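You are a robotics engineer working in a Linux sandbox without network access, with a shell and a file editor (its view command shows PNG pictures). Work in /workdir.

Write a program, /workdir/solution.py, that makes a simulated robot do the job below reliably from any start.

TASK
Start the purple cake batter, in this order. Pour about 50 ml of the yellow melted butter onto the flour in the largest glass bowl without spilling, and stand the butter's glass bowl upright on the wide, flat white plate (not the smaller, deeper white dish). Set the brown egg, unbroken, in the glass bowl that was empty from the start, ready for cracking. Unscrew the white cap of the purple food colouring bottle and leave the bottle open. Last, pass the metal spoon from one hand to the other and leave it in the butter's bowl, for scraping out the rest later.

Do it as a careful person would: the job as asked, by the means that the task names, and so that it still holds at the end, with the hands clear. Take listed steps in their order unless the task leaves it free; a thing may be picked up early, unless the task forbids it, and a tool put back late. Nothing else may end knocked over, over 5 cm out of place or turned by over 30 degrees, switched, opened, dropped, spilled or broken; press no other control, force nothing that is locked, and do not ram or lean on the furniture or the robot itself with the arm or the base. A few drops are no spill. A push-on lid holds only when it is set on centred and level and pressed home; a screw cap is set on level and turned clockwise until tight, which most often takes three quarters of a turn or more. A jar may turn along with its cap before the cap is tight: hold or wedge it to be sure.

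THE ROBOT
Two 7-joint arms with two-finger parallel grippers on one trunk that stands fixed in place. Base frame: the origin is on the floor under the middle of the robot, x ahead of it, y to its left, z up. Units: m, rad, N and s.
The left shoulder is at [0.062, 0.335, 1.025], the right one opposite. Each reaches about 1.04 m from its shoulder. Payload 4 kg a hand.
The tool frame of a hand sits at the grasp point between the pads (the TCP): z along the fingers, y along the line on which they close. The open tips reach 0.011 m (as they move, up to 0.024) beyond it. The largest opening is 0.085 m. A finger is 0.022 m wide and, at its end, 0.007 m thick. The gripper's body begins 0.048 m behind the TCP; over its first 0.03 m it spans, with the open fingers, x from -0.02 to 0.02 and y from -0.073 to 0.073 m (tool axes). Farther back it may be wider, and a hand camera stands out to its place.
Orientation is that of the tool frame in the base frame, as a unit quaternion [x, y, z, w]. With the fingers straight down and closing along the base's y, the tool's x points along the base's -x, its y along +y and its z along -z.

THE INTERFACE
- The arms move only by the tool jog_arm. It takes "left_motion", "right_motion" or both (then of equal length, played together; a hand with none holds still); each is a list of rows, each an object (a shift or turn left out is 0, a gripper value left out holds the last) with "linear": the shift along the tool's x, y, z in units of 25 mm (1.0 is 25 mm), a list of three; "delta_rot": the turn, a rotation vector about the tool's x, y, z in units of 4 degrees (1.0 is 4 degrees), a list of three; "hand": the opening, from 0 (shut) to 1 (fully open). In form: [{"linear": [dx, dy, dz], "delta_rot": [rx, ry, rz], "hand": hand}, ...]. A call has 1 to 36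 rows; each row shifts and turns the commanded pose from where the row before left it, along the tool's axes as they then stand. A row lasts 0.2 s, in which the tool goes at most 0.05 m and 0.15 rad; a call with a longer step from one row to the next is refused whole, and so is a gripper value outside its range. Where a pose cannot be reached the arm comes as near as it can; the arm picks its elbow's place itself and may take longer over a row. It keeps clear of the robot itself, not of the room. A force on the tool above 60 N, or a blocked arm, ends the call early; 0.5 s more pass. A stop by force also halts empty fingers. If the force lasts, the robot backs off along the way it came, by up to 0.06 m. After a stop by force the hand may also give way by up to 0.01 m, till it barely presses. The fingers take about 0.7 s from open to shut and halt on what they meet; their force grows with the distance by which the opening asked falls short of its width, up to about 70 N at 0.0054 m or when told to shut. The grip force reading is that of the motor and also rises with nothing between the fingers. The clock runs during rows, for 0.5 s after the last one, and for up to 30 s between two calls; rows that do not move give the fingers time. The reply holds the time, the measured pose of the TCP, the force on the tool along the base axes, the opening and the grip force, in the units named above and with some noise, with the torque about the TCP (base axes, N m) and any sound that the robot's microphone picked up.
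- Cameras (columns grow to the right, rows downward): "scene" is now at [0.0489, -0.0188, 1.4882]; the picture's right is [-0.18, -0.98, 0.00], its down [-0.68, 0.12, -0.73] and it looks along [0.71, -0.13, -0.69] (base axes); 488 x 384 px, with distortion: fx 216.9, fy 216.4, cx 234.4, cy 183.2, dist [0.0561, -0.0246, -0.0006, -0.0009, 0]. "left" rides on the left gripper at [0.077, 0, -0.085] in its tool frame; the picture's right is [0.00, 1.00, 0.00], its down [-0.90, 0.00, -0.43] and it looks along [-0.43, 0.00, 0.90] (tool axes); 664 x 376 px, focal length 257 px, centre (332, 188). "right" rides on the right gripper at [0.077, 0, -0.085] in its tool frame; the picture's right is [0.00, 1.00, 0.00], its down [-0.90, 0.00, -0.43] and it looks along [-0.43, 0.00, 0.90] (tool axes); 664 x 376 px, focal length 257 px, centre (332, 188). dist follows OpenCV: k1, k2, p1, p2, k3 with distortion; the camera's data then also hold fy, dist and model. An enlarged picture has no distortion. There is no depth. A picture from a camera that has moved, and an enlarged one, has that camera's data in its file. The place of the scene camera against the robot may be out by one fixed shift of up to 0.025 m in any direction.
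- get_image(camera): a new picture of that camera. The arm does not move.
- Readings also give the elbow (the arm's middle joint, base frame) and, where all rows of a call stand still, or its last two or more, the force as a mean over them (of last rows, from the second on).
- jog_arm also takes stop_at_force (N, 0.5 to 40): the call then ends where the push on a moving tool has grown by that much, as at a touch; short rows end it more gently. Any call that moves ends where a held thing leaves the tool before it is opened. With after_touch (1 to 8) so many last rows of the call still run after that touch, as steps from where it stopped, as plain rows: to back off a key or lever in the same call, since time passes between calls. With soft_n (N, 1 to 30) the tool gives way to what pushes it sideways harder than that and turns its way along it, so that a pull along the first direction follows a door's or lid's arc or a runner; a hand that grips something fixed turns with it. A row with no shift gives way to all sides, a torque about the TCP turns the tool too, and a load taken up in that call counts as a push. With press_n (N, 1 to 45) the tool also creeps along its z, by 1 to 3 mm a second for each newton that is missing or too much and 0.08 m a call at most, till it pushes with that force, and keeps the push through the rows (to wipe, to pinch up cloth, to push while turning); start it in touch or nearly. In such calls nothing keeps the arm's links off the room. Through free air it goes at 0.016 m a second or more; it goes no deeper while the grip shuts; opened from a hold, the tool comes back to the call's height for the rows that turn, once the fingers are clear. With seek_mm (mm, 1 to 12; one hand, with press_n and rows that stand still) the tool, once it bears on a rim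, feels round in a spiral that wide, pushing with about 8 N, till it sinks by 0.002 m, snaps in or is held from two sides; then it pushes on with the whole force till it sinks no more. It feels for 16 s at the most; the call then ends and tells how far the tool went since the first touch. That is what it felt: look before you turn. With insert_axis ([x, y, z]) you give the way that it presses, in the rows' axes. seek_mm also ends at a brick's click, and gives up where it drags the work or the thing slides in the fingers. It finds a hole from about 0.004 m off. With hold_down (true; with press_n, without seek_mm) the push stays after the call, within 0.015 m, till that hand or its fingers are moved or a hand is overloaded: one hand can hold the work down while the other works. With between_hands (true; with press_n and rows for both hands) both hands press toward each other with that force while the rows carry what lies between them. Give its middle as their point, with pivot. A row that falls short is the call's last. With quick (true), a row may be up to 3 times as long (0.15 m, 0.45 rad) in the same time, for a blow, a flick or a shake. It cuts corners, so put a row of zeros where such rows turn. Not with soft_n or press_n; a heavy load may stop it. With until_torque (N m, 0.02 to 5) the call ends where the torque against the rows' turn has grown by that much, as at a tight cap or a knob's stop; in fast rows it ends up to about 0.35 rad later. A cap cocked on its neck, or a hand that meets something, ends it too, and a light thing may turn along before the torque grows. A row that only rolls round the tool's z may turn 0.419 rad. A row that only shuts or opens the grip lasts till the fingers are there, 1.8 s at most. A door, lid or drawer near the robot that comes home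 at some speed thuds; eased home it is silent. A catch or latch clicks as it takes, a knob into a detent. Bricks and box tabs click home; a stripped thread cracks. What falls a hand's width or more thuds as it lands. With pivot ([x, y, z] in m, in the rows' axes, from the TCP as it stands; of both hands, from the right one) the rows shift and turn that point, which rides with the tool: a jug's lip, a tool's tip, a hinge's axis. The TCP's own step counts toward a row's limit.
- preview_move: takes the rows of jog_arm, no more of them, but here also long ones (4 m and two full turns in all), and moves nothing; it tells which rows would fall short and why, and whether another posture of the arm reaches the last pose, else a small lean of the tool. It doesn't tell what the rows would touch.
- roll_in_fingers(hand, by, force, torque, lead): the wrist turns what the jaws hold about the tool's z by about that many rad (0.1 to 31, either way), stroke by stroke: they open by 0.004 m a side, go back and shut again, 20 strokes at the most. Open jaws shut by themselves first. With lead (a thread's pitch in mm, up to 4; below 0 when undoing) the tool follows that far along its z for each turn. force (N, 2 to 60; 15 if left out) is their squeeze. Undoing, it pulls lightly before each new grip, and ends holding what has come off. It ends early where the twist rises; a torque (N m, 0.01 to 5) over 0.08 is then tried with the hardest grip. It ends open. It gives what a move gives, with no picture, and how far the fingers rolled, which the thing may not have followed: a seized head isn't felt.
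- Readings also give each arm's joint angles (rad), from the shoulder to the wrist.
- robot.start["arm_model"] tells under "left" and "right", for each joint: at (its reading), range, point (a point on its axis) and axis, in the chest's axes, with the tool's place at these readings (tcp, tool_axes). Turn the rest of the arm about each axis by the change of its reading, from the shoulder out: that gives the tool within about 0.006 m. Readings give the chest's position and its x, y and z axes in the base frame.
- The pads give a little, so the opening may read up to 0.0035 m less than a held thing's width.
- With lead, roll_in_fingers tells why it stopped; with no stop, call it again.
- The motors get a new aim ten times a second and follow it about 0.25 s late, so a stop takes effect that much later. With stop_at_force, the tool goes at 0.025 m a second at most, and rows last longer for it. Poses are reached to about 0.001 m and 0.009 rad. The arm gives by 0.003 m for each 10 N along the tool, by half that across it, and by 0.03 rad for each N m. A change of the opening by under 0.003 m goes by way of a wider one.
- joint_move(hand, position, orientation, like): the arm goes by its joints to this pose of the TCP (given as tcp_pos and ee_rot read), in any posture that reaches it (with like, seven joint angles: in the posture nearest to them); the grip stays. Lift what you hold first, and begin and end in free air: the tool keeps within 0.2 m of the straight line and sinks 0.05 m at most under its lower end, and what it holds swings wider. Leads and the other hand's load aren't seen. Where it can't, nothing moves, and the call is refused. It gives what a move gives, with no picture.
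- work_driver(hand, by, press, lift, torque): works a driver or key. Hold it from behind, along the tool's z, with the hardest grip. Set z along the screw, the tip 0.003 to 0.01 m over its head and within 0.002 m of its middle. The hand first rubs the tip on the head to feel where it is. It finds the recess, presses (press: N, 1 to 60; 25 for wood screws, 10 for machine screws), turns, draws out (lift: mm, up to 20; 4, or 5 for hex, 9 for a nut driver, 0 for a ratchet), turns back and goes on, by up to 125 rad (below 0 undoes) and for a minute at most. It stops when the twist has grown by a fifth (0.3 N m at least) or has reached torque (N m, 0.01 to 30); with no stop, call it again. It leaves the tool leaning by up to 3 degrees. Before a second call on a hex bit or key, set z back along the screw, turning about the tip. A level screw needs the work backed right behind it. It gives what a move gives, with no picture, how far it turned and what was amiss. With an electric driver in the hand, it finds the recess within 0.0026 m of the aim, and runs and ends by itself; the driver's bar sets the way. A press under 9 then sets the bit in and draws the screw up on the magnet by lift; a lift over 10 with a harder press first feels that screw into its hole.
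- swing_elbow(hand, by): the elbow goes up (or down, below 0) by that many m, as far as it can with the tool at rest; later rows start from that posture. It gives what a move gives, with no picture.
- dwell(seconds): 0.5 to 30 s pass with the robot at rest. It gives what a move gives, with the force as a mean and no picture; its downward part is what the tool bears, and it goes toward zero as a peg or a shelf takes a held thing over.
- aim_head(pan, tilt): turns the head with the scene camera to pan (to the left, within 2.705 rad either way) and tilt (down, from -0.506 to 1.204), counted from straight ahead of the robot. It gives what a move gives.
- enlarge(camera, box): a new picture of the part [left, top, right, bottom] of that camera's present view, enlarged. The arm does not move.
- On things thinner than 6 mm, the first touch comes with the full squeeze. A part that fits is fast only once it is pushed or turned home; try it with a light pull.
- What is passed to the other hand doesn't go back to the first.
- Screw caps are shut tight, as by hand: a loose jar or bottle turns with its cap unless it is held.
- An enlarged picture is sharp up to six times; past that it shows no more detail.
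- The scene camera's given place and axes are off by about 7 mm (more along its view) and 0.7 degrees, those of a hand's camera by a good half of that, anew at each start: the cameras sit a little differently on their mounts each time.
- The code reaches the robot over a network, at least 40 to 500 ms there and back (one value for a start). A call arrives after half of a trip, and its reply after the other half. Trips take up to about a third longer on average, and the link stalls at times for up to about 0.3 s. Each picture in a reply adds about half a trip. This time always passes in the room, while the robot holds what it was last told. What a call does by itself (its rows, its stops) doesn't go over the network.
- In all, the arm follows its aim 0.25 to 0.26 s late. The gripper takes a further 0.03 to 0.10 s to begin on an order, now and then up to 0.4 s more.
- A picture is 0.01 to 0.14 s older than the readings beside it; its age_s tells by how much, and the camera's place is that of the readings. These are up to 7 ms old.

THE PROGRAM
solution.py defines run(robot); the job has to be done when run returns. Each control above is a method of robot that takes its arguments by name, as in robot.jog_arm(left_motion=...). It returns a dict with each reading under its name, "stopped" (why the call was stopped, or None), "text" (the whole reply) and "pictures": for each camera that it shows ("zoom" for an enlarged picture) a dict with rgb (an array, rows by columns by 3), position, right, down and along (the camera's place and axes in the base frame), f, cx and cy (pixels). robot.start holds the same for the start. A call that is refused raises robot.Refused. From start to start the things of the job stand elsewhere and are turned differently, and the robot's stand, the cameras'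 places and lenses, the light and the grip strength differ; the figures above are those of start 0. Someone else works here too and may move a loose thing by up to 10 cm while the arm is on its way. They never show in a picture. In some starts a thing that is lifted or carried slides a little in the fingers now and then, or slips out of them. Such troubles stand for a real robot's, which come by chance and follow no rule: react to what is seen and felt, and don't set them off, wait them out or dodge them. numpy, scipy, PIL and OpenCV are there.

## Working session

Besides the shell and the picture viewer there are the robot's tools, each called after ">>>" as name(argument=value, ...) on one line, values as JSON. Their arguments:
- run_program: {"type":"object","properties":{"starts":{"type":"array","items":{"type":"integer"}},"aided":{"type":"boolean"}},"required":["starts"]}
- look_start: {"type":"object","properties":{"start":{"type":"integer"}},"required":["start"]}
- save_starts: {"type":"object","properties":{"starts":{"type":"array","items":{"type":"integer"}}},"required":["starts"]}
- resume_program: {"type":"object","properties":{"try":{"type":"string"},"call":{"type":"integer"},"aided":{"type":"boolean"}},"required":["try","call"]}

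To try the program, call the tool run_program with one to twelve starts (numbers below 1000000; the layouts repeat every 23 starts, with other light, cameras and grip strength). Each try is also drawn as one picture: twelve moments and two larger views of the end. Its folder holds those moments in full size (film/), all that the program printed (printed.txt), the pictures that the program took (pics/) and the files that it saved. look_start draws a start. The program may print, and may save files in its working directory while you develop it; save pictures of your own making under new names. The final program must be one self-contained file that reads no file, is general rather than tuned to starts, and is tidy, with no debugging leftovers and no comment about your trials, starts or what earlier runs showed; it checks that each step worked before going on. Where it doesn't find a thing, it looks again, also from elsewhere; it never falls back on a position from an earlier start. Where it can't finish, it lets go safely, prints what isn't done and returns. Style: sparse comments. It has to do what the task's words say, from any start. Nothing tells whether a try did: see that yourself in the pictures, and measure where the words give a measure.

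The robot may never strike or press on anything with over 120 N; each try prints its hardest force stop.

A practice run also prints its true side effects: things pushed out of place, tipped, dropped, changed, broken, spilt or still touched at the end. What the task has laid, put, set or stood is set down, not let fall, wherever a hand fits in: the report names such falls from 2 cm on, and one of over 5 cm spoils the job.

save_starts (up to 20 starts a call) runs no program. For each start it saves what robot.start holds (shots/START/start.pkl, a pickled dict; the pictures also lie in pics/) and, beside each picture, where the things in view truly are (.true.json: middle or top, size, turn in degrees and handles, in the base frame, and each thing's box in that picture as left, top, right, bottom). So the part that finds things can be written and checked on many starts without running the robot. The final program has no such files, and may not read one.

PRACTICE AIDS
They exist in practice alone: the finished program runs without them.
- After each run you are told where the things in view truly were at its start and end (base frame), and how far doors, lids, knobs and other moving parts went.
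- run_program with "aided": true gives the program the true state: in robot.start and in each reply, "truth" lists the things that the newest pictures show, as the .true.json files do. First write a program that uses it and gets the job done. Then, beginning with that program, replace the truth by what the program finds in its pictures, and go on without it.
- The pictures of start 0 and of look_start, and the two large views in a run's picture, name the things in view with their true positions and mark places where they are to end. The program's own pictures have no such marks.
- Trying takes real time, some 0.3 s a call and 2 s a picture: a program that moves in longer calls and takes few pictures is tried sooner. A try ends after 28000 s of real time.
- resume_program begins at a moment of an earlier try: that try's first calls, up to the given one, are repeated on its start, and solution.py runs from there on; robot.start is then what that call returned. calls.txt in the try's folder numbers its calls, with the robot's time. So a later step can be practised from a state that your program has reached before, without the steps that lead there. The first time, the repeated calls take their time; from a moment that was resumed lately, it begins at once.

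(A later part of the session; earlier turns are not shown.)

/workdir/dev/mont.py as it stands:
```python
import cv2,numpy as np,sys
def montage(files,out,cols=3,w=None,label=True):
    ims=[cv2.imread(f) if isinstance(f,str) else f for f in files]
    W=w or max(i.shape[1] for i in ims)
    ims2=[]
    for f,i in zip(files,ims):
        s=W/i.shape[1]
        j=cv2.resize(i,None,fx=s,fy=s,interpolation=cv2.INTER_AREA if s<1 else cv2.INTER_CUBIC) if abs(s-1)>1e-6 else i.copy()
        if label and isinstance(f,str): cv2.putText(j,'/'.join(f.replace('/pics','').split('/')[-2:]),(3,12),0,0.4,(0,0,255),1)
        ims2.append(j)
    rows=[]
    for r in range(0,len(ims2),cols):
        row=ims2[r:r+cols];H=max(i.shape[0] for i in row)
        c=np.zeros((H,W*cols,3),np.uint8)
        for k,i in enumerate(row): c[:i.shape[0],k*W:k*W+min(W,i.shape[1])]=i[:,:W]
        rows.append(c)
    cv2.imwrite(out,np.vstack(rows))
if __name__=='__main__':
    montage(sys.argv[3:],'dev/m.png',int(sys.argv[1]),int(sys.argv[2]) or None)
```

```bash
sed -n 1541,1850p /workdir/solution.py
```

```text
        def places():
            return [(0.4 * abs(swing), self.bowl_facing(bench.pose("plate").p + PLATE_FLOOR * Z, yaw + swing))
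                    for swing in np.arange(-1.5, 1.6, 0.3)]

        self.set_down(hand, "plate", places, 0.045, 0.035)
        self.find("butter", hand, "scene")
        self.planner.park(hand)
        bench.has_moved("plate", 0.015, "scene")
        if not bench.stands_in(bench.pose("butter").p, "plate", 0.035):
            raise Trouble("the butter's bowl does not stand on the plate")

    # The egg

    def egg_in_bowl(self, *cameras):
        self.find("empty", *cameras)
        self.find("egg", *cameras)
        return self.bench.stands_in(self.bench.pose("egg").p, "empty", 0.055)

    def set_egg(self):
        rig, bench = self.rig, self.bench
        hand = self.nearer("empty")

        def grasps(egg):
            away = rig.away(hand, egg.p)
            for swing, lean in itertools.product(np.arange(-1.8, 1.9, 0.45), (0.15, 0.4, 0.6)):
                R = turn(-lean * heading(away + np.pi / 2)) @ downward(away + swing)
                lengthwise = (R[:, 1] @ egg.R[:, 2]) ** 2
                yield 0.3 * abs(swing) + 3 * (lean - 0.15) + 5 * lengthwise, Pose(egg.p, R).backed(0.0085)

        def places():
            bowl = bench.pose("empty").p
            for swing, lean in itertools.product(np.arange(-2.0, 2.1, 0.4), (0, 0.3)):
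                R = turn(-lean * heading(rig.away(hand, bowl) + np.pi / 2)) @ turn(swing * Z) @ bench.pose("egg").R
                rise = EGG_WIDTH / 2 + abs(R[2, 2]) * (EGG_LENGTH - EGG_WIDTH - 0.004) / 2
                yield 0.3 * abs(swing) + 8 * lean, Pose(bowl + (BOWL_FLOOR + rise) * Z, R)

        if "egg" not in bench.held:
            if self.retries and self.egg_in_bowl("scene", hand):
                return
            self.reach_for(hand, "egg", grasps, 0.075)
            # An egg on its end topples at a touch from one side, so both fingers meet it in one move.
            stands = bench.pose("egg").R[2, 2] > 0.5
            self.close_on(hand, "egg", EGG_WIDTH - 0.004 if stands else EGG_LENGTH - 0.002)
            self.lift(hand, "egg", 0.04)
        self.set_down(hand, "empty", places, RIMS["empty"][1] + 0.022, rig.opening(hand) + 0.013)
        rig.grip(hand, FULL_OPENING)
        if not self.egg_in_bowl(hand, "scene"):
            raise Trouble("the egg is not in its bowl")
        self.planner.park(hand)

    # The bottle

    def hold_bottle(self, hand):
        """Grips the standing bottle from the hand's own side."""
        rig, bench = self.rig, self.bench

        def grasps(bottle):
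            for swing in deg(np.arange(10, 121, 10)):
                for cost, lean, height in ((0, 78, 0.051), (0.6, 74, 0.047)):
                    R = downward(-SIDE[hand] * swing, deg(lean))
                    yield cost + 0.8 * abs(swing - deg(60)), Pose(bottle.p + height * Z, R).backed(0.01)

        self.reach_for(hand, "bottle", grasps, 0.07, hover=0.1)
        self.close_on(hand, "bottle")
        tool = rig.pose(hand)
        bench.at["bottle"] = bench.at["bottle"].shifted(-(tool.inverse() @ bench.at["bottle"]).p[1] * tool.R[:, 1])

    def shift_bottle(self, hand, shifts):
        """Stands the gripped bottle elsewhere, by the best of these (preference, shift)."""
        rig, bench = self.rig, self.bench
        tool, foot = rig.pose(hand), bench.pose("bottle").p
        places = [(cost + 2 * abs(swing), tool.turned(swing * Z, foot).shifted(shift))
                  for cost, shift in shifts for swing in (0, -0.25, 0.25)]
        try:
            self.lift(hand, "bottle", 0.005)
            self.planner.go(hand, [(cost, [place.shifted(0.005 * Z), place]) for cost, place in places])
            self.check_grip(hand)
        finally:
            rig.feel(hand, rig.pose(hand).raised_to(tool.p[2] - 0.006), 3, speed=0.009)
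            bench.put_on_table("bottle")

    def unscrew(self, hand):
        """Turns the cap stroke by stroke till a light pull takes it off."""
        rig, bench = self.rig, self.bench
        cap = bench.pose("bottle").p + CAP_FOOT * Z
        along = bearing(rig.pose(OTHER[hand]).R[:, 2])
        options = []
        for flip, swing, stroke in itertools.product((0, np.pi), (0, -0.2, 0.2), deg([100, 70])):
            yaws = along + flip + swing + np.linspace(-stroke / 2, stroke / 2, 5)
            arc = [Pose(cap + 0.0245 * Z, downward(yaw)) for yaw in yaws]
            options.append((2 * abs(swing) - 2 * stroke, [arc[0].shifted(0.032 * Z), *arc, arc[-1].shifted(0.032 * Z)]))
        rig.grip(hand, 0.044)
        arc = self.planner.go(hand, options, ["bottle"])[1:-1]
        stroke = arc[0].gap(arc[-1])[1]
        if rig.feel(hand, arc[0], 4, speed=0.025):
            raise Trouble("the fingers met the cap")
        for count in range(10):
            turns = (count + np.linspace(0, 1, len(arc))) * stroke / (2 * np.pi)
            path = [pose.shifted(min(t, 1) * THREAD_PITCH * Z) for pose, t in zip(arc, turns)]
            if count:
                rig.move(hand, *[pose.raised_to(path[0].p[2]) for pose in arc[::-1]])
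            self.close_on(hand, "cap")
            if rig.glide(hand, *path[1:], spin=0.55):
                raise Trouble("the cap's turn was stopped")
            if turns[-1] > 0.5 and not rig.feel(hand, rig.pose(hand).shifted(0.012 * Z), 5):
                bench.capped = False
                bench.held["cap"] = (hand, arc[-1].inverse() @ upright(cap, cap[2]))
                rig.move(hand, arc[-1].shifted(0.032 * Z), speed=0.06)
                return
            rig.grip(hand, 0.044)
        raise Trouble("the cap does not come off")

    def lay_cap(self, hand):
        cap, home = self.bench.pose("cap"), self.bottle_home
        places = [(cost + 0.3 * abs(swing), Pose(spot, turn(swing * Z) @ cap.R))
                  for cost, spot in self.free_spots("cap", home, 0.045) if norm(spot - home) > 0.06
                  for swing in (0, -0.9, 0.9, -1.7)]
        self.set_down(hand, None, lambda: places, 0.04, 0.045)
        self.planner.park(hand)

    def bottle_is_open(self):
        bench = self.bench
        self.find("bottle", "scene")
        neck = bench.pose("bottle").p + CAP_FOOT * Z
        bench.capped = not whiteness(bench.view("scene", point=neck, half=0.08), neck) < 0.4
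        return not bench.capped

    def take_cap_off(self):
        """One hand holds the bottle, within the other's reach from straight above."""
        rig, bench = self.rig, self.bench
        self.find("bottle", "scene")
        self.turner = self.nearer("bottle")
        self.hold_bottle(OTHER[self.turner])
        bottle = bench.pose("bottle").p
        self.bottle_home = bottle if self.bottle_home is None else self.bottle_home
        beyond = norm((bottle - rig.chain[self.turner].shoulder)[:2]) - UPRIGHT_REACH
        if beyond > 0:
            away = rig.away(self.turner, bottle)
            self.shift_bottle(OTHER[self.turner], [(abs(a), -(beyond + 0.015) / np.cos(a) * heading(away + a))
                                                   for a in (0, -0.4, 0.4, -0.8, 0.8)])
        self.unscrew(self.turner)

    def open_bottle(self):
        rig, bench = self.rig, self.bench
        for hand in HANDS:
            if not bench.load(hand):
                self.planner.park(hand)
        if "cap" not in bench.held and (self.bottle_home is None or not self.bottle_is_open()):
            self.take_cap_off()
        if "cap" in bench.held:
            self.lay_cap(self.turner)
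        holder = OTHER[self.turner]
        if 0.025 < norm(self.bottle_home - bench.pose("bottle").p) < 0.2 and self.retries < TRIES - 1:
            if not rig.gripping(holder):
                self.hold_bottle(holder)
            self.shift_bottle(holder, [(0, self.bottle_home - bench.pose("bottle").p)])
        if rig.gripping(holder):
            self.let_go(holder, 0.07)
            self.planner.park(holder)
        if not self.bottle_is_open():
            raise Trouble("the cap is still on the bottle")

    # The spoon

    def hold_spoon(self, hand, along):
        """Takes the lying spoon by its handle at one of these points along it, the first if it can."""
        def grasps(spoon):
            for (x, _, height), flip, lean in itertools.product(spoon_edge(along), (0, np.pi), (0, -0.25, 0.25)):
                tool = Pose(spoon.apply([x, 0, height]), downward(bearing(spoon.R[:, 0]) + flip, lean))
                cost = 60 * abs(x - along[0]) + 0.2 * flip + 4 * abs(lean)
                yield cost, tool.backed(0.027 + 0.011 * abs(lean) - height)

        self.reach_for(hand, "spoon", grasps, 0.035)
        self.close_on(hand, "spoon")
        self.lift(hand, "spoon", 0.04)

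    @staticmethod
    def end_grasps(spoon):
        """From behind the handle's end, with the pads on its flat faces."""
        return [(0, spoon @ Pose(np.array([-0.075, 0, 0.0035]), axes(X + 0.11 * Z, side * Y))) for side in (1, -1)]

    def present_spoon(self, giver):
        """Holds the spoon out with its handle's end toward the other hand."""
        bench, taker = self.bench, OTHER[giver]
        self.rig.grip(taker, 0.045)
        self.check_grip(giver)
        options = []
        for x, y, rise, yaw in itertools.product((0.44, 0.52), (0.0, 0.1), (0.08, 0.13, 0.18), deg([90, 65])):
            R = turn(SIDE[giver] * yaw * Z) @ turn(deg(25) * Y)
            spoon = Pose(np.array([x, SIDE[giver] * y, bench.table + rise]), R)
            reach = min(self.planner.own_cost(taker, [grasp.backed(0.1), grasp], ["spoon", giver])[0]
                        for _, grasp in self.end_grasps(spoon))
            options.append((reach + 8 * rise + 2 * y + 0.5 * (np.pi / 2 - yaw), [bench.tool_for("spoon", spoon)]))
        self.planner.go(giver, options)
        self.check_grip(giver)

    def pass_spoon(self):
        bench = self.bench
        taker = self.taker or self.nearer("butter")
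        giver = OTHER[taker]
        if not self.taker:
            if "spoon" not in bench.held:
                self.hold_spoon(giver, (0.01, -0.017))
            self.present_spoon(giver)
            self.reach_for(taker, "spoon", self.end_grasps, 0.045, camera="scene", hover=0.1)
            self.close_on(taker, "spoon")
            bench.pick_up(taker, "spoon")
            self.taker = taker
            self.let_go(giver, 0.035, back=0.06)
        self.planner.park(giver)

    def leave_spoon(self):
        bench, hand = self.bench, self.taker

        def places():
            bowl = bench.pose("butter").p
            for yaw in -SIDE[hand] * deg(np.arange(-60, 121, 15)):
                R = turn(yaw * Z) @ turn(SPOON_SLOPE * Y)
                tip = bowl + 0.016 * heading(yaw) + 0.005 * Z
                yield 0.5 * abs(yaw + SIDE[hand] * deg(65)), Pose(tip - R @ [0.08, 0, 0.001], R)

        if "spoon" not in bench.held:
            self.hold_spoon(hand, (-0.05, -0.025))
        self.check_load(hand)
        self.set_down(hand, "butter", places, RIMS["butter"][1] + 0.02, 0.045)
        self.planner.park(hand)
        bowl, spoon = bench.pose("butter").p, bench.pose("spoon")
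        view = bench.view("scene", point=spoon.p, half=0.14)
        frame = Pose(bowl, axes(spoon.R[:, 0], spoon.R[:, 1]))
        rests = [spoon.turned(-a * spoon.R[:, 1], bowl) for a in (0, 0.06, 0.12)]
        if not any(match_spoon(view, rest, frame, (0.015, 0.021, 0.45)) for rest in rests):
            raise Trouble("the spoon is not in the butter's bowl")

    # The whole

    def recover(self):
        """Forgets what has slipped out, and draws empty hands back."""
        rig, bench = self.rig, self.bench
        for hand in HANDS:
            name = bench.load(hand)
            if name:
                try:
                    self.check_load(hand)
                    continue
                except Trouble:
                    bench.put_on_table(name)
            rig.grip(hand, min(rig.opening(hand) + 0.025, FULL_OPENING))
            if rig.pose(hand).p[2] < bench.table + 0.16:
                rig.glide(hand, rig.pose(hand).backed(0.07), speed=0.08)

    def put_aside(self, hand):
        bench, name = self.bench, self.bench.load(hand)
        pose = bench.pose(name)
        if name == "butter":
            pose = self.bowl_facing(pose.p, self.rig.yaw(hand))
        solid = pose.place(SOLIDS[name])
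        depth = pose.p[2] - np.min(solid[:, 2] - solid[:, 3])
        places = [(cost + abs(swing), Pose(spot + depth * Z, turn(swing * Z) @ pose.R))
                  for cost, spot in self.free_spots(name, pose.p, 0.07) for swing in (0, -0.7, 0.7)]
        self.set_down(hand, None, lambda: places, 0.06, self.rig.opening(hand) + 0.025)

    def give_up(self):
        """Sets down what the hands still hold and draws them clear."""
        for hand in HANDS:
            try:
                self.recover()
                if self.bench.load(hand):
                    self.put_aside(hand)
                self.planner.park(hand)
            except (Trouble, ValueError) as trouble:
                print(f"The {hand} hand could not be cleared: {trouble}")

    def attempt(self, title, step):
        """Tries a step a few times, each time with other choices; tells whether it worked."""
        for count in range(TRIES):
            self.retries, self.planner.scatter = count, 0.7 * count
            try:
                if count:
                    self.recover()
                step()
                return True
            except (Trouble, ValueError) as trouble:
                print(f"Trying to {title}: {trouble}")
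        return False

    def do(self):
        steps = [("find the things", self.survey),
                 ("pour the butter", self.pour_butter),
                 ("stand its bowl on the plate", self.stand_bowl),
                 ("set the egg in the empty bowl", self.set_egg),
                 ("open the bottle", self.open_bottle),
                 ("pass the spoon", self.pass_spoon),
                 ("leave the spoon in the butter's bowl", self.leave_spoon)]
        for done, (title, step) in enumerate(steps):
            if not self.attempt(title, step):
                self.give_up()
                print("Not done:", "; ".join(title for title, _ in steps[done:]))
                return
        print("All done.")


def run(robot):
    Job(robot).do()
```

>>> run_program(starts=[34500,34501,34502,34503,34504,34505,34506,34507,34508,34509,34510,34511], aided=false)

```text
start 34500: the program ran to its end; ended at 300 s after 167 calls; force stops 0; side effects: none; picture: runs/025_start34500/film.png
truly, at the start (base frame, m): glass butter bowl middle [0.72, -0.375, 0.878], turned -65.0 degrees; large glass mixing bowl middle [0.823, -0.092, 0.895], turned 104.0 degrees; side plate middle [0.488, -0.359, 0.86], turned -71.0 degrees; egg middle [0.562, 0.322, 0.878], turned -130.0 degrees; spare glass bowl middle [0.664, 0.166, 0.88], turned 97.0 degrees; food colouring bottle middle [0.543, 0.071, 0.898], turned -150.0 degrees; spoon middle [0.42, -0.106, 0.859], turned 4.0 degrees; bottle cap middle [0.543, 0.071, 0.941], turned -150.0 degrees
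truly, at the end (base frame, m): glass butter bowl middle [0.491, -0.361, 0.885], turned -59.0 degrees; large glass mixing bowl middle [0.823, -0.092, 0.895], turned 104.0 degrees; side plate middle [0.488, -0.359, 0.86], turned -71.0 degrees; egg middle [0.633, 0.169, 0.878], turned -102.0 degrees; spare glass bowl middle [0.664, 0.166, 0.88], turned 97.0 degrees; food colouring bottle middle [0.541, 0.071, 0.898], turned -151.0 degrees; spoon middle [0.465, -0.403, 0.907], turned 61.0 degrees
truly, parts that move: kitchen scale tare button slides from 0 (shut) to 2 (open) mm: -0 at the start, -0 to -0 on the way, -0 at the end; fast button slides from 0 (shut) to 3 (open) mm: -0 at the start, -0 to -0 on the way, -0 at the end; slow button slides from 0 (shut) to 3 (open) mm: -0 at the start, -0 to -0 on the way, -0 at the end; kitchen timer dial turns from 0 (shut) to 355 (open) degrees: 0 at the start, 0 to 0 on the way, 0 at the end
Poured about 49 ml of butter.
All done.

start 34501: the program ran to its end; ended at 339 s after 175 calls; force stops 0; side effects: none; picture: runs/025_start34501/film.png
truly, at the start (base frame, m): glass butter bowl middle [0.733, -0.361, 0.878], turned 156.0 degrees; large glass mixing bowl middle [0.8, 0.001, 0.895], turned -90.0 degrees; side plate middle [0.499, -0.426, 0.86], turned -15.0 degrees; egg middle [0.551, 0.297, 0.878], turned -4.0 degrees; spare glass bowl middle [0.745, 0.395, 0.88], turned -94.0 degrees; food colouring bottle middle [0.649, 0.06, 0.898], turned -39.0 degrees; spoon middle [0.419, -0.093, 0.859], turned -3.0 degrees; bottle cap middle [0.649, 0.06, 0.941], turned -39.0 degrees
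truly, at the end (base frame, m): glass butter bowl middle [0.502, -0.429, 0.885], turned 165.0 degrees; large glass mixing bowl middle [0.8, 0.001, 0.895], turned -90.0 degrees; side plate middle [0.499, -0.426, 0.86], turned -15.0 degrees; egg middle [0.716, 0.383, 0.878], turned -30.0 degrees; spare glass bowl middle [0.745, 0.395, 0.88], turned -94.0 degrees; food colouring bottle middle [0.631, 0.069, 0.898], turned -38.0 degrees; spoon middle [0.478, -0.473, 0.907], turned 61.0 degrees
truly, parts that move: kitchen scale tare button slides from 0 (shut) to 2 (open) mm: -0 at the start, -0 to -0 on the way, -0 at the end; fast button slides from 0 (shut) to 3 (open) mm: -0 at the start, -0 to -0 on the way, -0 at the end; slow button slides from 0 (shut) to 3 (open) mm: -0 at the start, -0 to -0 on the way, -0 at the end; kitchen timer dial turns from 0 (shut) to 355 (open) degrees: 0 at the start, 0 to 0 on the way, 0 at the end
Poured about 48 ml of butter.
All done.

start 34502: the program ran to its end; ended at 372 s after 171 calls; force stops 0; side effects: none; picture: runs/025_start34502/film.png
truly, at the start (base frame, m): glass butter bowl middle [0.771, -0.227, 0.878], turned -49.0 degrees; large glass mixing bowl middle [0.83, -0.027, 0.895], turned -1.0 degrees; side plate middle [0.497, -0.279, 0.86], turned 5.0 degrees; egg middle [0.452, 0.02, 0.878], turned -113.0 degrees; spare glass bowl middle [0.665, 0.305, 0.88], turned 38.0 degrees; food colouring bottle middle [0.62, -0.079, 0.898], turned 10.0 degrees; spoon middle [0.475, 0.197, 0.859], turned -132.0 degrees; bottle cap middle [0.62, -0.079, 0.941], turned 10.0 degrees
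truly, at the end (base frame, m): glass butter bowl middle [0.498, -0.282, 0.885], turned -88.0 degrees; large glass mixing bowl middle [0.83, -0.027, 0.895], turned -1.0 degrees; side plate middle [0.497, -0.279, 0.86], turned 5.0 degrees; egg middle [0.655, 0.278, 0.877], turned -139.0 degrees; spare glass bowl middle [0.665, 0.304, 0.88], turned 38.0 degrees; food colouring bottle middle [0.62, -0.079, 0.898], turned 10.0 degrees; spoon middle [0.472, -0.325, 0.907], turned 62.0 degrees
truly, parts that move: kitchen scale tare button slides from 0 (shut) to 2 (open) mm: -0 at the start, -0 to -0 on the way, -0 at the end; slow button slides from 0 (shut) to 3 (open) mm: -0 at the start, -0 to -0 on the way, -0 at the end; kitchen timer dial turns from 0 (shut) to 355 (open) degrees: 0 at the start, 0 to 0 on the way, 0 at the end
Poured about 47 ml of butter.
All done.

start 34503: the program ran to its end; ended at 348 s after 173 calls; force stops 0; side effects: none; picture: runs/025_start34503/film.png
truly, at the start (base frame, m): glass butter bowl middle [0.74, -0.199, 0.878], turned 48.0 degrees; large glass mixing bowl middle [0.8, 0.001, 0.895], turned -90.0 degrees; side plate middle [0.468, -0.31, 0.86], turned -10.0 degrees; egg middle [0.532, 0.022, 0.878], turned 106.0 degrees; spare glass bowl middle [0.668, 0.344, 0.88], turned 57.0 degrees; food colouring bottle middle [0.566, 0.116, 0.898], turned -168.0 degrees; spoon middle [0.434, -0.051, 0.859], turned -77.0 degrees; bottle cap middle [0.566, 0.116, 0.941], turned -168.0 degrees
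truly, at the end (base frame, m): glass butter bowl middle [0.472, -0.312, 0.885], turned 46.0 degrees; large glass mixing bowl middle [0.8, 0.001, 0.895], turned -90.0 degrees; side plate middle [0.468, -0.31, 0.86], turned -10.0 degrees; egg middle [0.688, 0.32, 0.877], turned 60.0 degrees; spare glass bowl middle [0.668, 0.343, 0.88], turned 57.0 degrees; food colouring bottle middle [0.563, 0.116, 0.898], turned -166.0 degrees; spoon middle [0.444, -0.353, 0.908], turned 61.0 degrees
truly, parts that move: kitchen scale tare button slides from 0 (shut) to 2 (open) mm: -0 at the start, -0 to -0 on the way, -0 at the end; kitchen timer dial turns from 0 (shut) to 355 (open) degrees: 0 at the start, 0 to 0 on the way, 0 at the end
Poured about 54 ml of butter.
All done.

start 34504: the program ran to its end; ended at 313 s after 181 calls; force stops 0; side effects: none; picture: runs/025_start34504/film.png
truly, at the start (base frame, m): glass butter bowl middle [0.688, -0.314, 0.878], turned 53.0 degrees; large glass mixing bowl middle [0.72, -0.079, 0.895], turned 84.0 degrees; side plate middle [0.44, -0.371, 0.86], turned -169.0 degrees; egg middle [0.328, 0.066, 0.878], turned 102.0 degrees; spare glass bowl middle [0.608, 0.333, 0.88], turned 4.0 degrees; food colouring bottle middle [0.574, -0.13, 0.898], turned -41.0 degrees; spoon middle [0.479, -0.022, 0.859], turned 112.0 degrees; bottle cap middle [0.574, -0.13, 0.941], turned -41.0 degrees
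truly, at the end (base frame, m): glass butter bowl middle [0.442, -0.371, 0.885], turned 58.0 degrees; large glass mixing bowl middle [0.72, -0.079, 0.895], turned 84.0 degrees; side plate middle [0.44, -0.371, 0.86], turned -169.0 degrees; egg middle [0.594, 0.361, 0.878], turned 59.0 degrees; spare glass bowl middle [0.608, 0.333, 0.88], turned 4.0 degrees; food colouring bottle middle [0.575, -0.133, 0.898], turned -36.0 degrees; spoon middle [0.418, -0.415, 0.907], turned 62.0 degrees; kitchen scale middle [0.705, 0.61, 0.859], turned -90.0 degrees
truly, parts that move: kitchen scale tare button slides from 0 (shut) to 2 (open) mm: -0 at the start, -0 to -0 on the way, -0 at the end; fast button slides from 0 (shut) to 3 (open) mm: -0 at the start, -0 to -0 on the way, -0 at the end; slow button slides from 0 (shut) to 3 (open) mm: -0 at the start, -0 to -0 on the way, -0 at the end; kitchen timer dial turns from 0 (shut) to 355 (open) degrees: 0 at the start, 0 to 0 on the way, 0 at the end
Poured about 49 ml of butter.
All done.

start 34505: the program ran to its end; ended at 339 s after 175 calls; force stops 0; side effects: none; picture: runs/025_start34505/film.png
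truly, at the start (base frame, m): glass butter bowl middle [0.79, -0.253, 0.878], turned 100.0 degrees; large glass mixing bowl middle [0.794, 0.022, 0.895], turned -9.0 degrees; side plate middle [0.461, -0.428, 0.86], turned 44.0 degrees; egg middle [0.426, 0.432, 0.878], turned -131.0 degrees; spare glass bowl middle [0.613, 0.425, 0.88], turned 145.0 degrees; food colouring bottle middle [0.663, -0.237, 0.898], turned -70.0 degrees; spoon middle [0.57, -0.027, 0.859], turned -124.0 degrees; bottle cap middle [0.663, -0.237, 0.941], turned -70.0 degrees
truly, at the end (base frame, m): glass butter bowl middle [0.464, -0.424, 0.885], turned 104.0 degrees; large glass mixing bowl middle [0.794, 0.022, 0.895], turned -9.0 degrees; side plate middle [0.461, -0.428, 0.86], turned 44.0 degrees; egg middle [0.636, 0.444, 0.877], turned -84.0 degrees; spare glass bowl middle [0.613, 0.425, 0.88], turned 145.0 degrees; food colouring bottle middle [0.662, -0.238, 0.898], turned -72.0 degrees; spoon middle [0.435, -0.466, 0.908], turned 63.0 degrees
truly, parts that move: kitchen scale tare button slides from 0 (shut) to 2 (open) mm: -0 at the start, -0 to -0 on the way, -0 at the end; fast button slides from 0 (shut) to 3 (open) mm: -0 at the start, -0 to -0 on the way, -0 at the end; slow button slides from 0 (shut) to 3 (open) mm: -0 at the start, -0 to -0 on the way, -0 at the end; kitchen timer dial turns from 0 (shut) to 355 (open) degrees: 0 at the start, 0 to 0 on the way, 0 at the end
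Poured about 46 ml of butter.
All done.

start 34506: the program ran to its end; ended at 296 s after 170 calls; force stops 0; side effects: none; picture: runs/025_start34506/film.png
truly, at the start (base frame, m): glass butter bowl middle [0.668, -0.196, 0.878], turned 179.0 degrees; large glass mixing bowl middle [0.713, -0.002, 0.895], turned -97.0 degrees; side plate middle [0.432, -0.416, 0.86], turned 25.0 degrees; egg middle [0.507, 0.127, 0.878], turned 137.0 degrees; spare glass bowl middle [0.571, 0.384, 0.88], turned -171.0 degrees; food colouring bottle middle [0.476, -0.007, 0.898], turned 129.0 degrees; spoon middle [0.402, 0.008, 0.859], turned 98.0 degrees; bottle cap middle [0.476, -0.007, 0.941], turned 129.0 degrees
truly, at the end (base frame, m): glass butter bowl middle [0.437, -0.417, 0.885], turned -165.0 degrees; large glass mixing bowl middle [0.713, -0.002, 0.895], turned -97.0 degrees; side plate middle [0.432, -0.416, 0.86], turned 25.0 degrees; egg middle [0.6, 0.373, 0.878], turned 96.0 degrees; spare glass bowl middle [0.571, 0.384, 0.88], turned -171.0 degrees; food colouring bottle middle [0.476, -0.007, 0.898], turned 133.0 degrees; spoon middle [0.412, -0.46, 0.907], turned 63.0 degrees; kitchen scale tare button middle [0.619, 0.655, 0.869], slid to -0.0 (shut 0.0, open 0.002); fast button middle [0.731, -0.646, 0.9], slid to -0.0 (shut 0.0, open 0.003); kitchen scale middle [0.705, 0.71, 0.859], turned -90.0 degrees; slow button middle [0.757, -0.645, 0.9], slid to -0.0 (shut 0.0, open 0.003)
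truly, parts that move: kitchen scale tare button slides from 0 (shut) to 2 (open) mm: -0 at the start, -0 to -0 on the way, -0 at the end; fast button slides from 0 (shut) to 3 (open) mm: -0 at the start, -0 to -0 on the way, -0 at the end; slow button slides from 0 (shut) to 3 (open) mm: -0 at the start, -0 to -0 on the way, -0 at the end; kitchen timer dial turns from 0 (shut) to 355 (open) degrees: 0 at the start, 0 to 0 on the way, 0 at the end
Poured about 48 ml of butter.
All done.

start 34507: the program ran to its end; ended at 366 s after 177 calls; force stops 0; side effects: none; picture: runs/025_start34507/film.png
truly, at the start (base frame, m): glass butter bowl middle [0.799, -0.241, 0.878], turned -169.0 degrees; large glass mixing bowl middle [0.833, -0.024, 0.895], turned 4.0 degrees; side plate middle [0.551, -0.433, 0.86], turned -1.0 degrees; egg middle [0.504, 0.195, 0.878], turned -80.0 degrees; spare glass bowl middle [0.677, 0.365, 0.88], turned -97.0 degrees; food colouring bottle middle [0.642, 0.073, 0.898], turned 105.0 degrees; spoon middle [0.523, -0.016, 0.859], turned -45.0 degrees; bottle cap middle [0.642, 0.073, 0.941], turned 105.0 degrees
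truly, at the end (base frame, m): glass butter bowl middle [0.552, -0.436, 0.885], turned 171.0 degrees; large glass mixing bowl middle [0.833, -0.024, 0.895], turned 4.0 degrees; side plate middle [0.551, -0.433, 0.86], turned -1.0 degrees; egg middle [0.675, 0.333, 0.878], turned -78.0 degrees; spare glass bowl middle [0.677, 0.365, 0.88], turned -97.0 degrees; food colouring bottle middle [0.642, 0.074, 0.898], turned 114.0 degrees; spoon middle [0.51, -0.463, 0.907], turned 35.0 degrees
truly, parts that move: kitchen scale tare button slides from 0 (shut) to 2 (open) mm: -0 at the start, -0 to -0 on the way, -0 at the end; kitchen timer dial turns from 0 (shut) to 355 (open) degrees: 0 at the start, 0 to 0 on the way, 0 at the end; fast button slides from 0 (shut) to 3 (open) mm: -0 at the start, -0 to -0 on the way, -0 at the end
Poured about 47 ml of butter.
All done.

start 34508: the program ran to its end; ended at 340 s after 171 calls; force stops 0; side effects: none; picture: runs/025_start34508/film.png
truly, at the start (base frame, m): glass butter bowl middle [0.684, -0.199, 0.878], turned 108.0 degrees; large glass mixing bowl middle [0.744, 0.021, 0.895], turned 78.0 degrees; side plate middle [0.416, -0.362, 0.86], turned 155.0 degrees; egg middle [0.405, 0.467, 0.878], turned 16.0 degrees; spare glass bowl middle [0.604, 0.32, 0.88], turned -68.0 degrees; food colouring bottle middle [0.39, -0.03, 0.898], turned 23.0 degrees; spoon middle [0.408, 0.133, 0.859], turned 87.0 degrees; bottle cap middle [0.39, -0.03, 0.941], turned 23.0 degrees
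truly, at the end (base frame, m): glass butter bowl middle [0.421, -0.362, 0.885], turned 141.0 degrees; large glass mixing bowl middle [0.744, 0.021, 0.895], turned 78.0 degrees; side plate middle [0.416, -0.362, 0.86], turned 155.0 degrees; egg middle [0.631, 0.321, 0.877], turned 5.0 degrees; spare glass bowl middle [0.605, 0.32, 0.88], turned -68.0 degrees; food colouring bottle middle [0.389, -0.03, 0.898], turned 21.0 degrees; spoon middle [0.393, -0.404, 0.907], turned 61.0 degrees; kitchen scale middle [0.705, 0.71, 0.859], turned -90.0 degrees
truly, parts that move: kitchen scale tare button slides from 0 (shut) to 2 (open) mm: -0 at the start, -0 to -0 on the way, -0 at the end; fast button slides from 0 (shut) to 3 (open) mm: -0 at the start, -0 to -0 on the way, -0 at the end; slow button slides from 0 (shut) to 3 (open) mm: -0 at the start, -0 to -0 on the way, -0 at the end; kitchen timer dial turns from 0 (shut) to 355 (open) degrees: 0 at the start, 0 to 0 on the way, 0 at the end
Poured about 50 ml of butter.
All done.

start 34509: the program ran to its end; ended at 343 s after 179 calls; force stops 0; side effects: none; picture: runs/025_start34509/film.png
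truly, at the start (base frame, m): glass butter bowl middle [0.716, -0.361, 0.878], turned 179.0 degrees; large glass mixing bowl middle [0.807, -0.094, 0.895], turned 1.0 degrees; side plate middle [0.437, -0.265, 0.86], turned 93.0 degrees; egg middle [0.574, -0.021, 0.878], turned -68.0 degrees; spare glass bowl middle [0.679, 0.194, 0.88], turned -16.0 degrees; food colouring bottle middle [0.648, 0.029, 0.898], turned -162.0 degrees; spoon middle [0.426, -0.053, 0.859], turned -152.0 degrees; bottle cap middle [0.648, 0.029, 0.941], turned -162.0 degrees
truly, at the end (base frame, m): glass butter bowl middle [0.441, -0.264, 0.885], turned -161.0 degrees; large glass mixing bowl middle [0.807, -0.094, 0.895], turned 1.0 degrees; side plate middle [0.437, -0.265, 0.86], turned 93.0 degrees; egg middle [0.687, 0.164, 0.877], turned -87.0 degrees; spare glass bowl middle [0.679, 0.193, 0.88], turned -16.0 degrees; food colouring bottle middle [0.647, 0.031, 0.898], turned -162.0 degrees; spoon middle [0.427, -0.312, 0.907], turned 77.0 degrees
truly, parts that move: kitchen scale tare button slides from 0 (shut) to 2 (open) mm: -0 at the start, -0 to -0 on the way, -0 at the end; fast button slides from 0 (shut) to 3 (open) mm: -0 at the start, -0 to -0 on the way, -0 at the end; slow button slides from 0 (shut) to 3 (open) mm: -0 at the start, -0 to -0 on the way, -0 at the end; kitchen timer dial turns from 0 (shut) to 355 (open) degrees: 0 at the start, 0 to 0 on the way, 0 at the end
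Poured about 49 ml of butter.
All done.

start 34510: the program ran to its end; ended at 362 s after 190 calls; force stops 0; side effects: none; picture: runs/025_start34510/film.png
truly, at the start (base frame, m): glass butter bowl middle [0.774, -0.332, 0.878], turned 90.0 degrees; large glass mixing bowl middle [0.809, -0.143, 0.895], turned 91.0 degrees; side plate middle [0.453, -0.474, 0.86], turned 14.0 degrees; egg middle [0.473, 0.269, 0.878], turned -67.0 degrees; spare glass bowl middle [0.681, 0.363, 0.88], turned -29.0 degrees; food colouring bottle middle [0.656, -0.212, 0.898], turned -144.0 degrees; spoon middle [0.546, 0.013, 0.859], turned 150.0 degrees; bottle cap middle [0.656, -0.212, 0.941], turned -144.0 degrees
truly, at the end (base frame, m): glass butter bowl middle [0.455, -0.475, 0.885], turned 79.0 degrees; large glass mixing bowl middle [0.809, -0.143, 0.895], turned 91.0 degrees; side plate middle [0.453, -0.474, 0.86], turned 14.0 degrees; egg middle [0.65, 0.354, 0.878], turned -82.0 degrees; spare glass bowl middle [0.681, 0.363, 0.88], turned -29.0 degrees; food colouring bottle middle [0.656, -0.213, 0.898], turned -145.0 degrees; spoon middle [0.422, -0.511, 0.907], turned 48.0 degrees
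truly, parts that move: kitchen scale tare button slides from 0 (shut) to 2 (open) mm: -0 at the start, -0 to -0 on the way, -0 at the end; fast button slides from 0 (shut) to 3 (open) mm: -0 at the start, -0 to -0 on the way, -0 at the end; slow button slides from 0 (shut) to 3 (open) mm: -0 at the start, -0 to -0 on the way, -0 at the end; kitchen timer dial turns from 0 (shut) to 355 (open) degrees: 0 at the start, 0 to 0 on the way, 0 at the end
Trying to pour the butter: the butter slipped out
Poured about 48 ml of butter.
All done.

start 34511: the program ran to its end; ended at 308 s after 171 calls; force stops 0; side effects: none; picture: runs/025_start34511/film.png
truly, at the start (base frame, m): glass butter bowl middle [0.708, -0.327, 0.878], turned -1.0 degrees; large glass mixing bowl middle [0.827, -0.104, 0.895], turned 13.0 degrees; side plate middle [0.517, -0.344, 0.86], turned 88.0 degrees; egg middle [0.401, 0.113, 0.878], turned -27.0 degrees; spare glass bowl middle [0.632, 0.375, 0.88], turned 24.0 degrees; food colouring bottle middle [0.642, -0.132, 0.898], turned -32.0 degrees; spoon middle [0.561, -0.002, 0.859], turned -92.0 degrees; bottle cap middle [0.642, -0.132, 0.941], turned -32.0 degrees
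truly, at the end (base frame, m): glass butter bowl middle [0.518, -0.345, 0.885], turned 0.0 degrees; large glass mixing bowl middle [0.827, -0.104, 0.895], turned 13.0 degrees; side plate middle [0.517, -0.344, 0.86], turned 88.0 degrees; egg middle [0.602, 0.385, 0.878], turned -40.0 degrees; spare glass bowl middle [0.632, 0.375, 0.88], turned 24.0 degrees; food colouring bottle middle [0.641, -0.133, 0.898], turned -35.0 degrees; spoon middle [0.492, -0.388, 0.907], turned 62.0 degrees
truly, parts that move: kitchen scale tare button slides from 0 (shut) to 2 (open) mm: -0 at the start, -0 to -0 on the way, -0 at the end; fast button slides from 0 (shut) to 3 (open) mm: -0 at the start, -0 to -0 on the way, -0 at the end; slow button slides from 0 (shut) to 3 (open) mm: -0 at the start, -0 to -0 on the way, -0 at the end; kitchen timer dial turns from 0 (shut) to 355 (open) degrees: 0 at the start, 0 to 0 on the way, 0 at the end
Poured about 49 ml of butter.
All done.
```

```bash
cd /workdir; python3 dev/mont.py 4 500 runs/025_*/film/11_*; ls runs/025_start34510 runs/025_start34510/film; cat runs/025_start34510/printed.txt; cut -c1-150 runs/025_start34510/calls.txt | sed -n 25,80p
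```

```text
runs/025_start34510:
calls.txt
film
film.png
pics
printed.txt
solution.py

runs/025_start34510/film:
00_0s.png
01_18s.png
02_49s.png
03_77s.png
04_94s.png
05_114s.png
06_152s.png
07_179s.png
08_214s.png
09_256s.png
10_321s.png
11_362s.png
Trying to pour the butter: the butter slipped out
Poured about 48 ml of butter.
All done.
25 61.4 s enlarge
26 61.7 s enlarge
27 62.1 s enlarge
28 77.4 s jog_arm
29 77.6 s enlarge
30 81.2 s jog_arm
31 81.5 s get_image
32 83.7 s jog_arm
33 83.9 s get_image
34 85.3 s jog_arm
35 88.7 s jog_arm
36 89.0 s get_image
37 90.9 s jog_arm
38 91.2 s get_image
39 93.6 s jog_arm
40 93.8 s get_image
41 95.8 s jog_arm
42 96.7 s jog_arm
43 98.1 s jog_arm
44 100.0 s jog_arm
45 102.5 s jog_arm
46 102.7 s enlarge
47 104.9 s jog_arm
48 105.1 s get_image
49 107.2 s jog_arm
50 107.5 s get_image
51 108.9 s jog_arm
52 112.2 s jog_arm
53 112.4 s get_image
54 114.5 s jog_arm
55 114.7 s get_image
56 117.1 s jog_arm
57 117.3 s get_image
58 119.3 s dwell
59 119.5 s get_image
60 119.9 s enlarge
61 120.3 s enlarge
62 125.3 s jog_arm
63 125.5 s get_image
64 125.9 s enlarge
65 130.8 s jog_arm
66 135.6 s dwell
67 138.3 s jog_arm
68 139.7 s dwell
69 140.0 s get_image
70 144.5 s jog_arm
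71 144.8 s get_image
72 146.7 s dwell
73 146.9 s get_image
74 147.3 s enlarge
75 147.7 s enlarge
76 152.0 s jog_arm
77 152.2 s get_image
78 152.7 s get_image
79 155.0 s jog_arm
80 157.5 s jog_arm
```

View /workdir/dev/m.png

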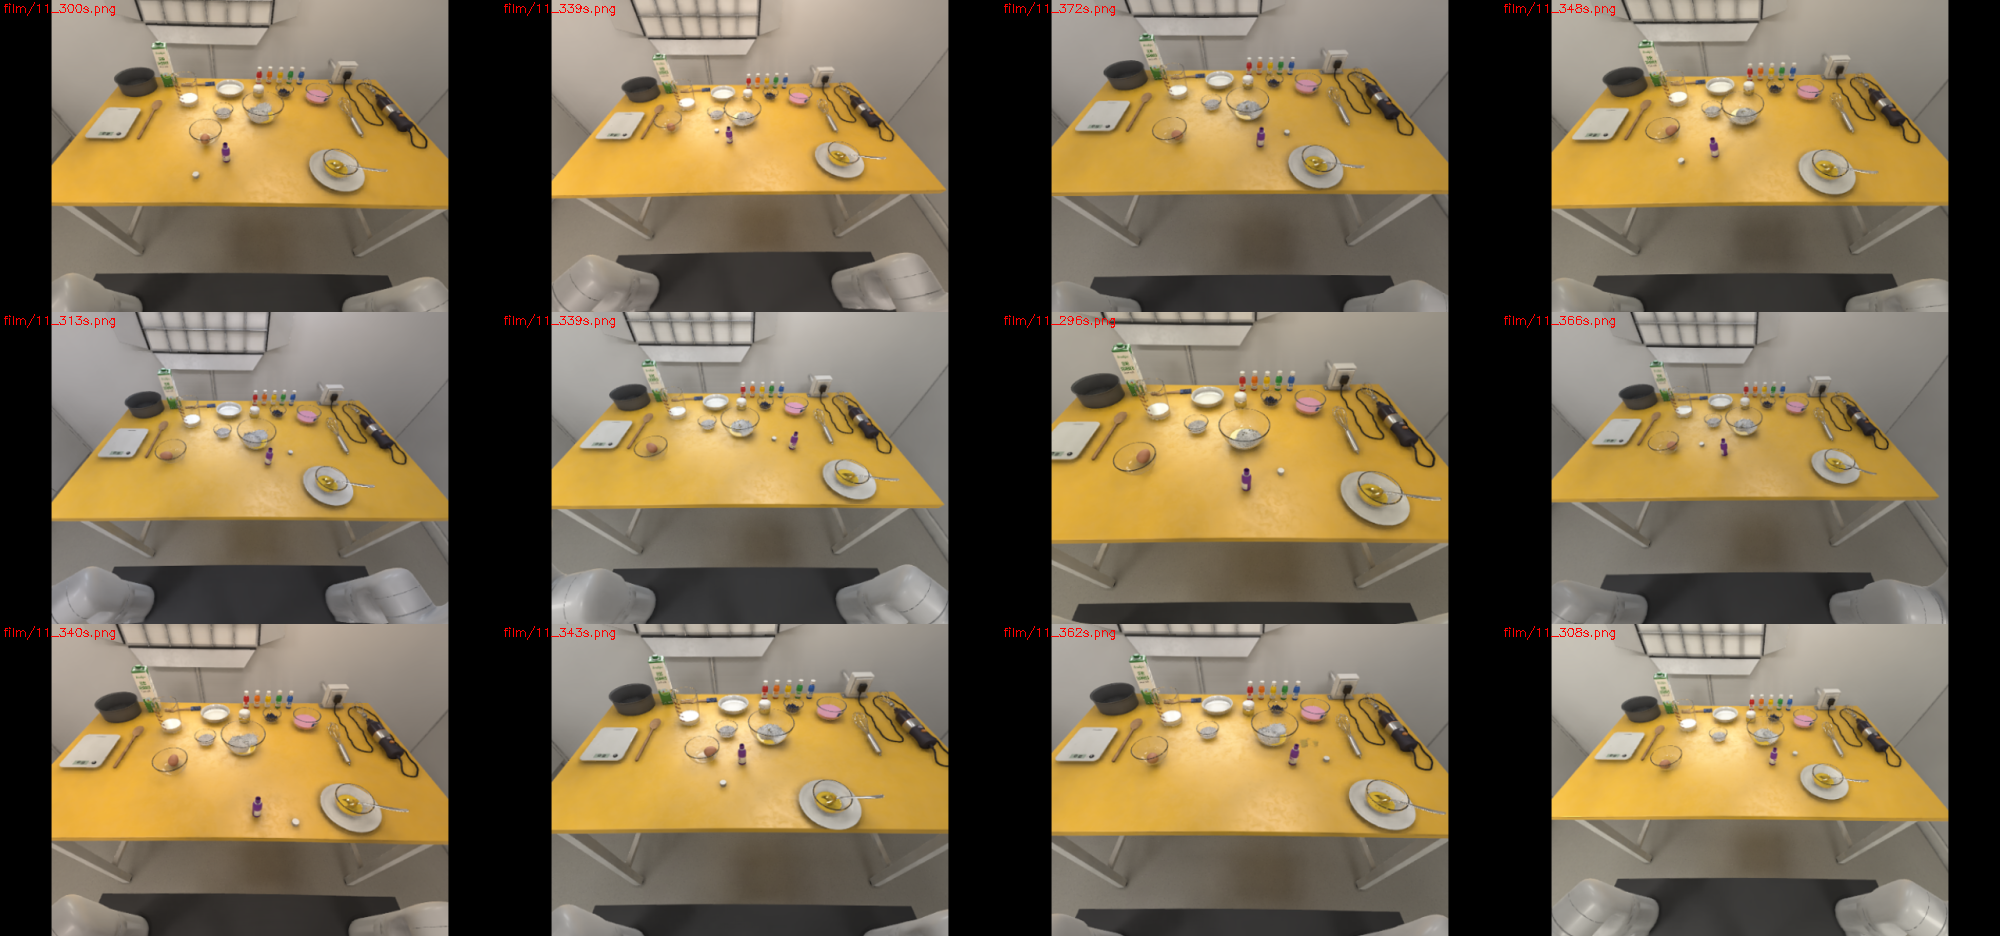

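View /workdir/runs/025_start34510/film.png

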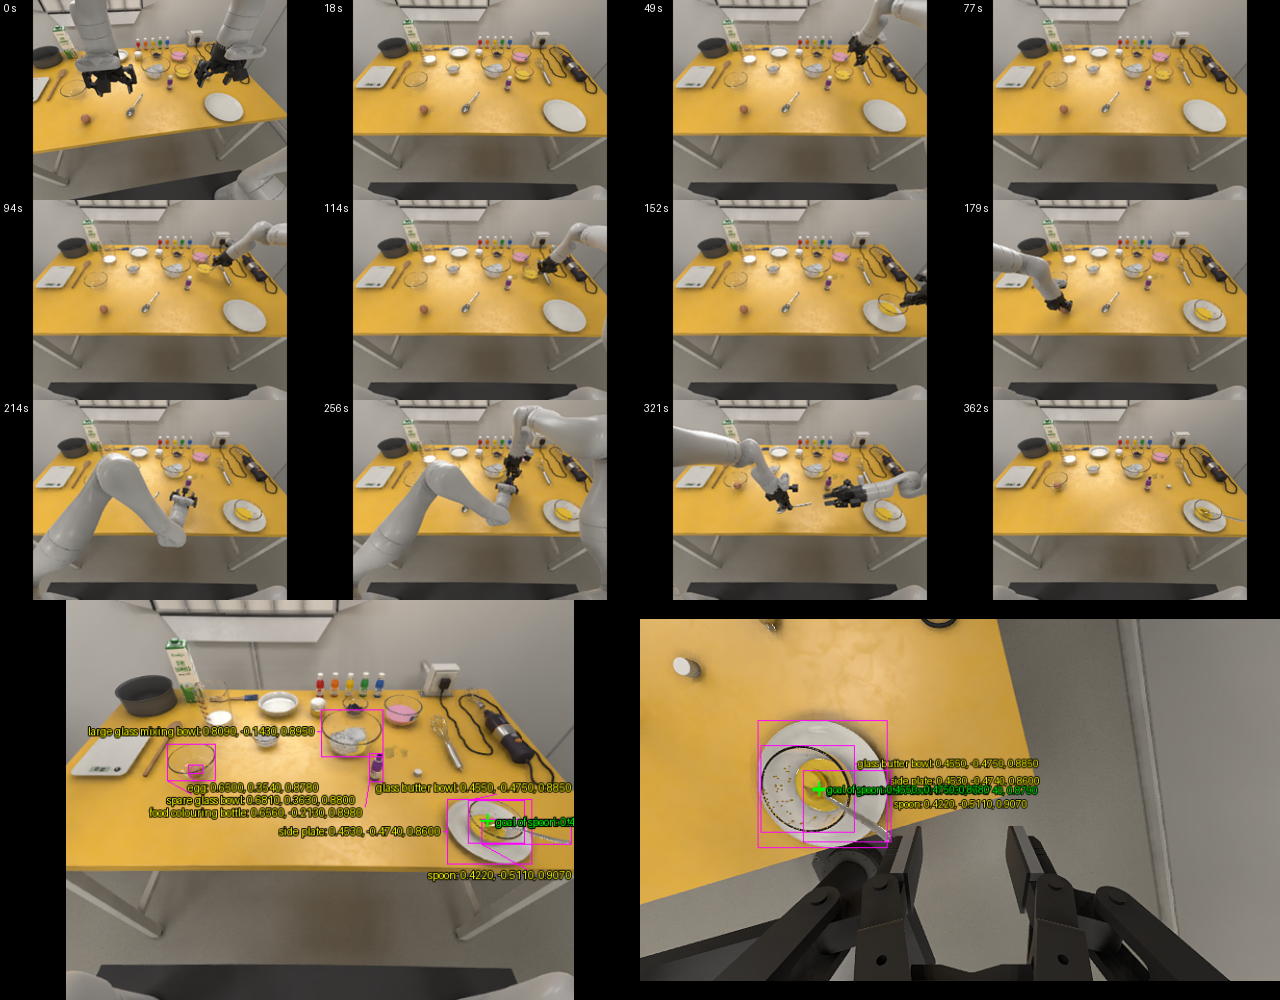

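```bash
cd /workdir; ls runs/025_start34510/pics | grep png | tr '\n' ' '
```

```text
000_left.png 000_right.png 000_scene.png 008_scene.png 009_zoom.png 010_zoom.png 011_zoom.png 014_left.png 016_left.png 019_left.png 024_right.png 027_right.png 030_right.png 032_zoom.png 033_zoom.png 035_zoom.png 038_zoom.png 040_right.png 043_right.png 047_right.png 049_right.png 051_right.png 059_zoom.png 061_right.png 064_right.png 067_right.png 070_right.png 072_right.png 074_right.png 075_zoom.png 076_zoom.png 079_right.png 080_zoom.png 086_right.png 089_right.png 091_right.png 092_zoom.png 093_zoom.png 095_right.png 097_right.png 100_zoom.png 104_right.png 106_zoom.png 108_zoom.png 110_left.png 113_left.png 116_left.png 120_zoom.png 122_left.png 127_zoom.png 131_left.png 132_left.png 135_zoom.png 137_zoom.png 140_left.png 142_left.png 145_left.png 179_zoom.png 180_zoom.png 182_zoom.png 184_left.png 187_left.png 190_left.png 196_zoom.png 200_zoom.png 202_zoom.png 205_zoom.png 211_zoom.png 212_zoom.png 214_zoom.png 215_right.png 219_zoom.png 224_zoom.png 
```

```bash
cd /workdir; P=runs/025_start34510/pics; python3 dev/mont.py 3 660 $P/049_right.png $P/051_right.png $P/059_zoom.png $P/061_right.png $P/074_right.png $P/091_right.png $P/137_zoom.png $P/200_zoom.png $P/093_zoom.png
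```

```text
(no output)
```

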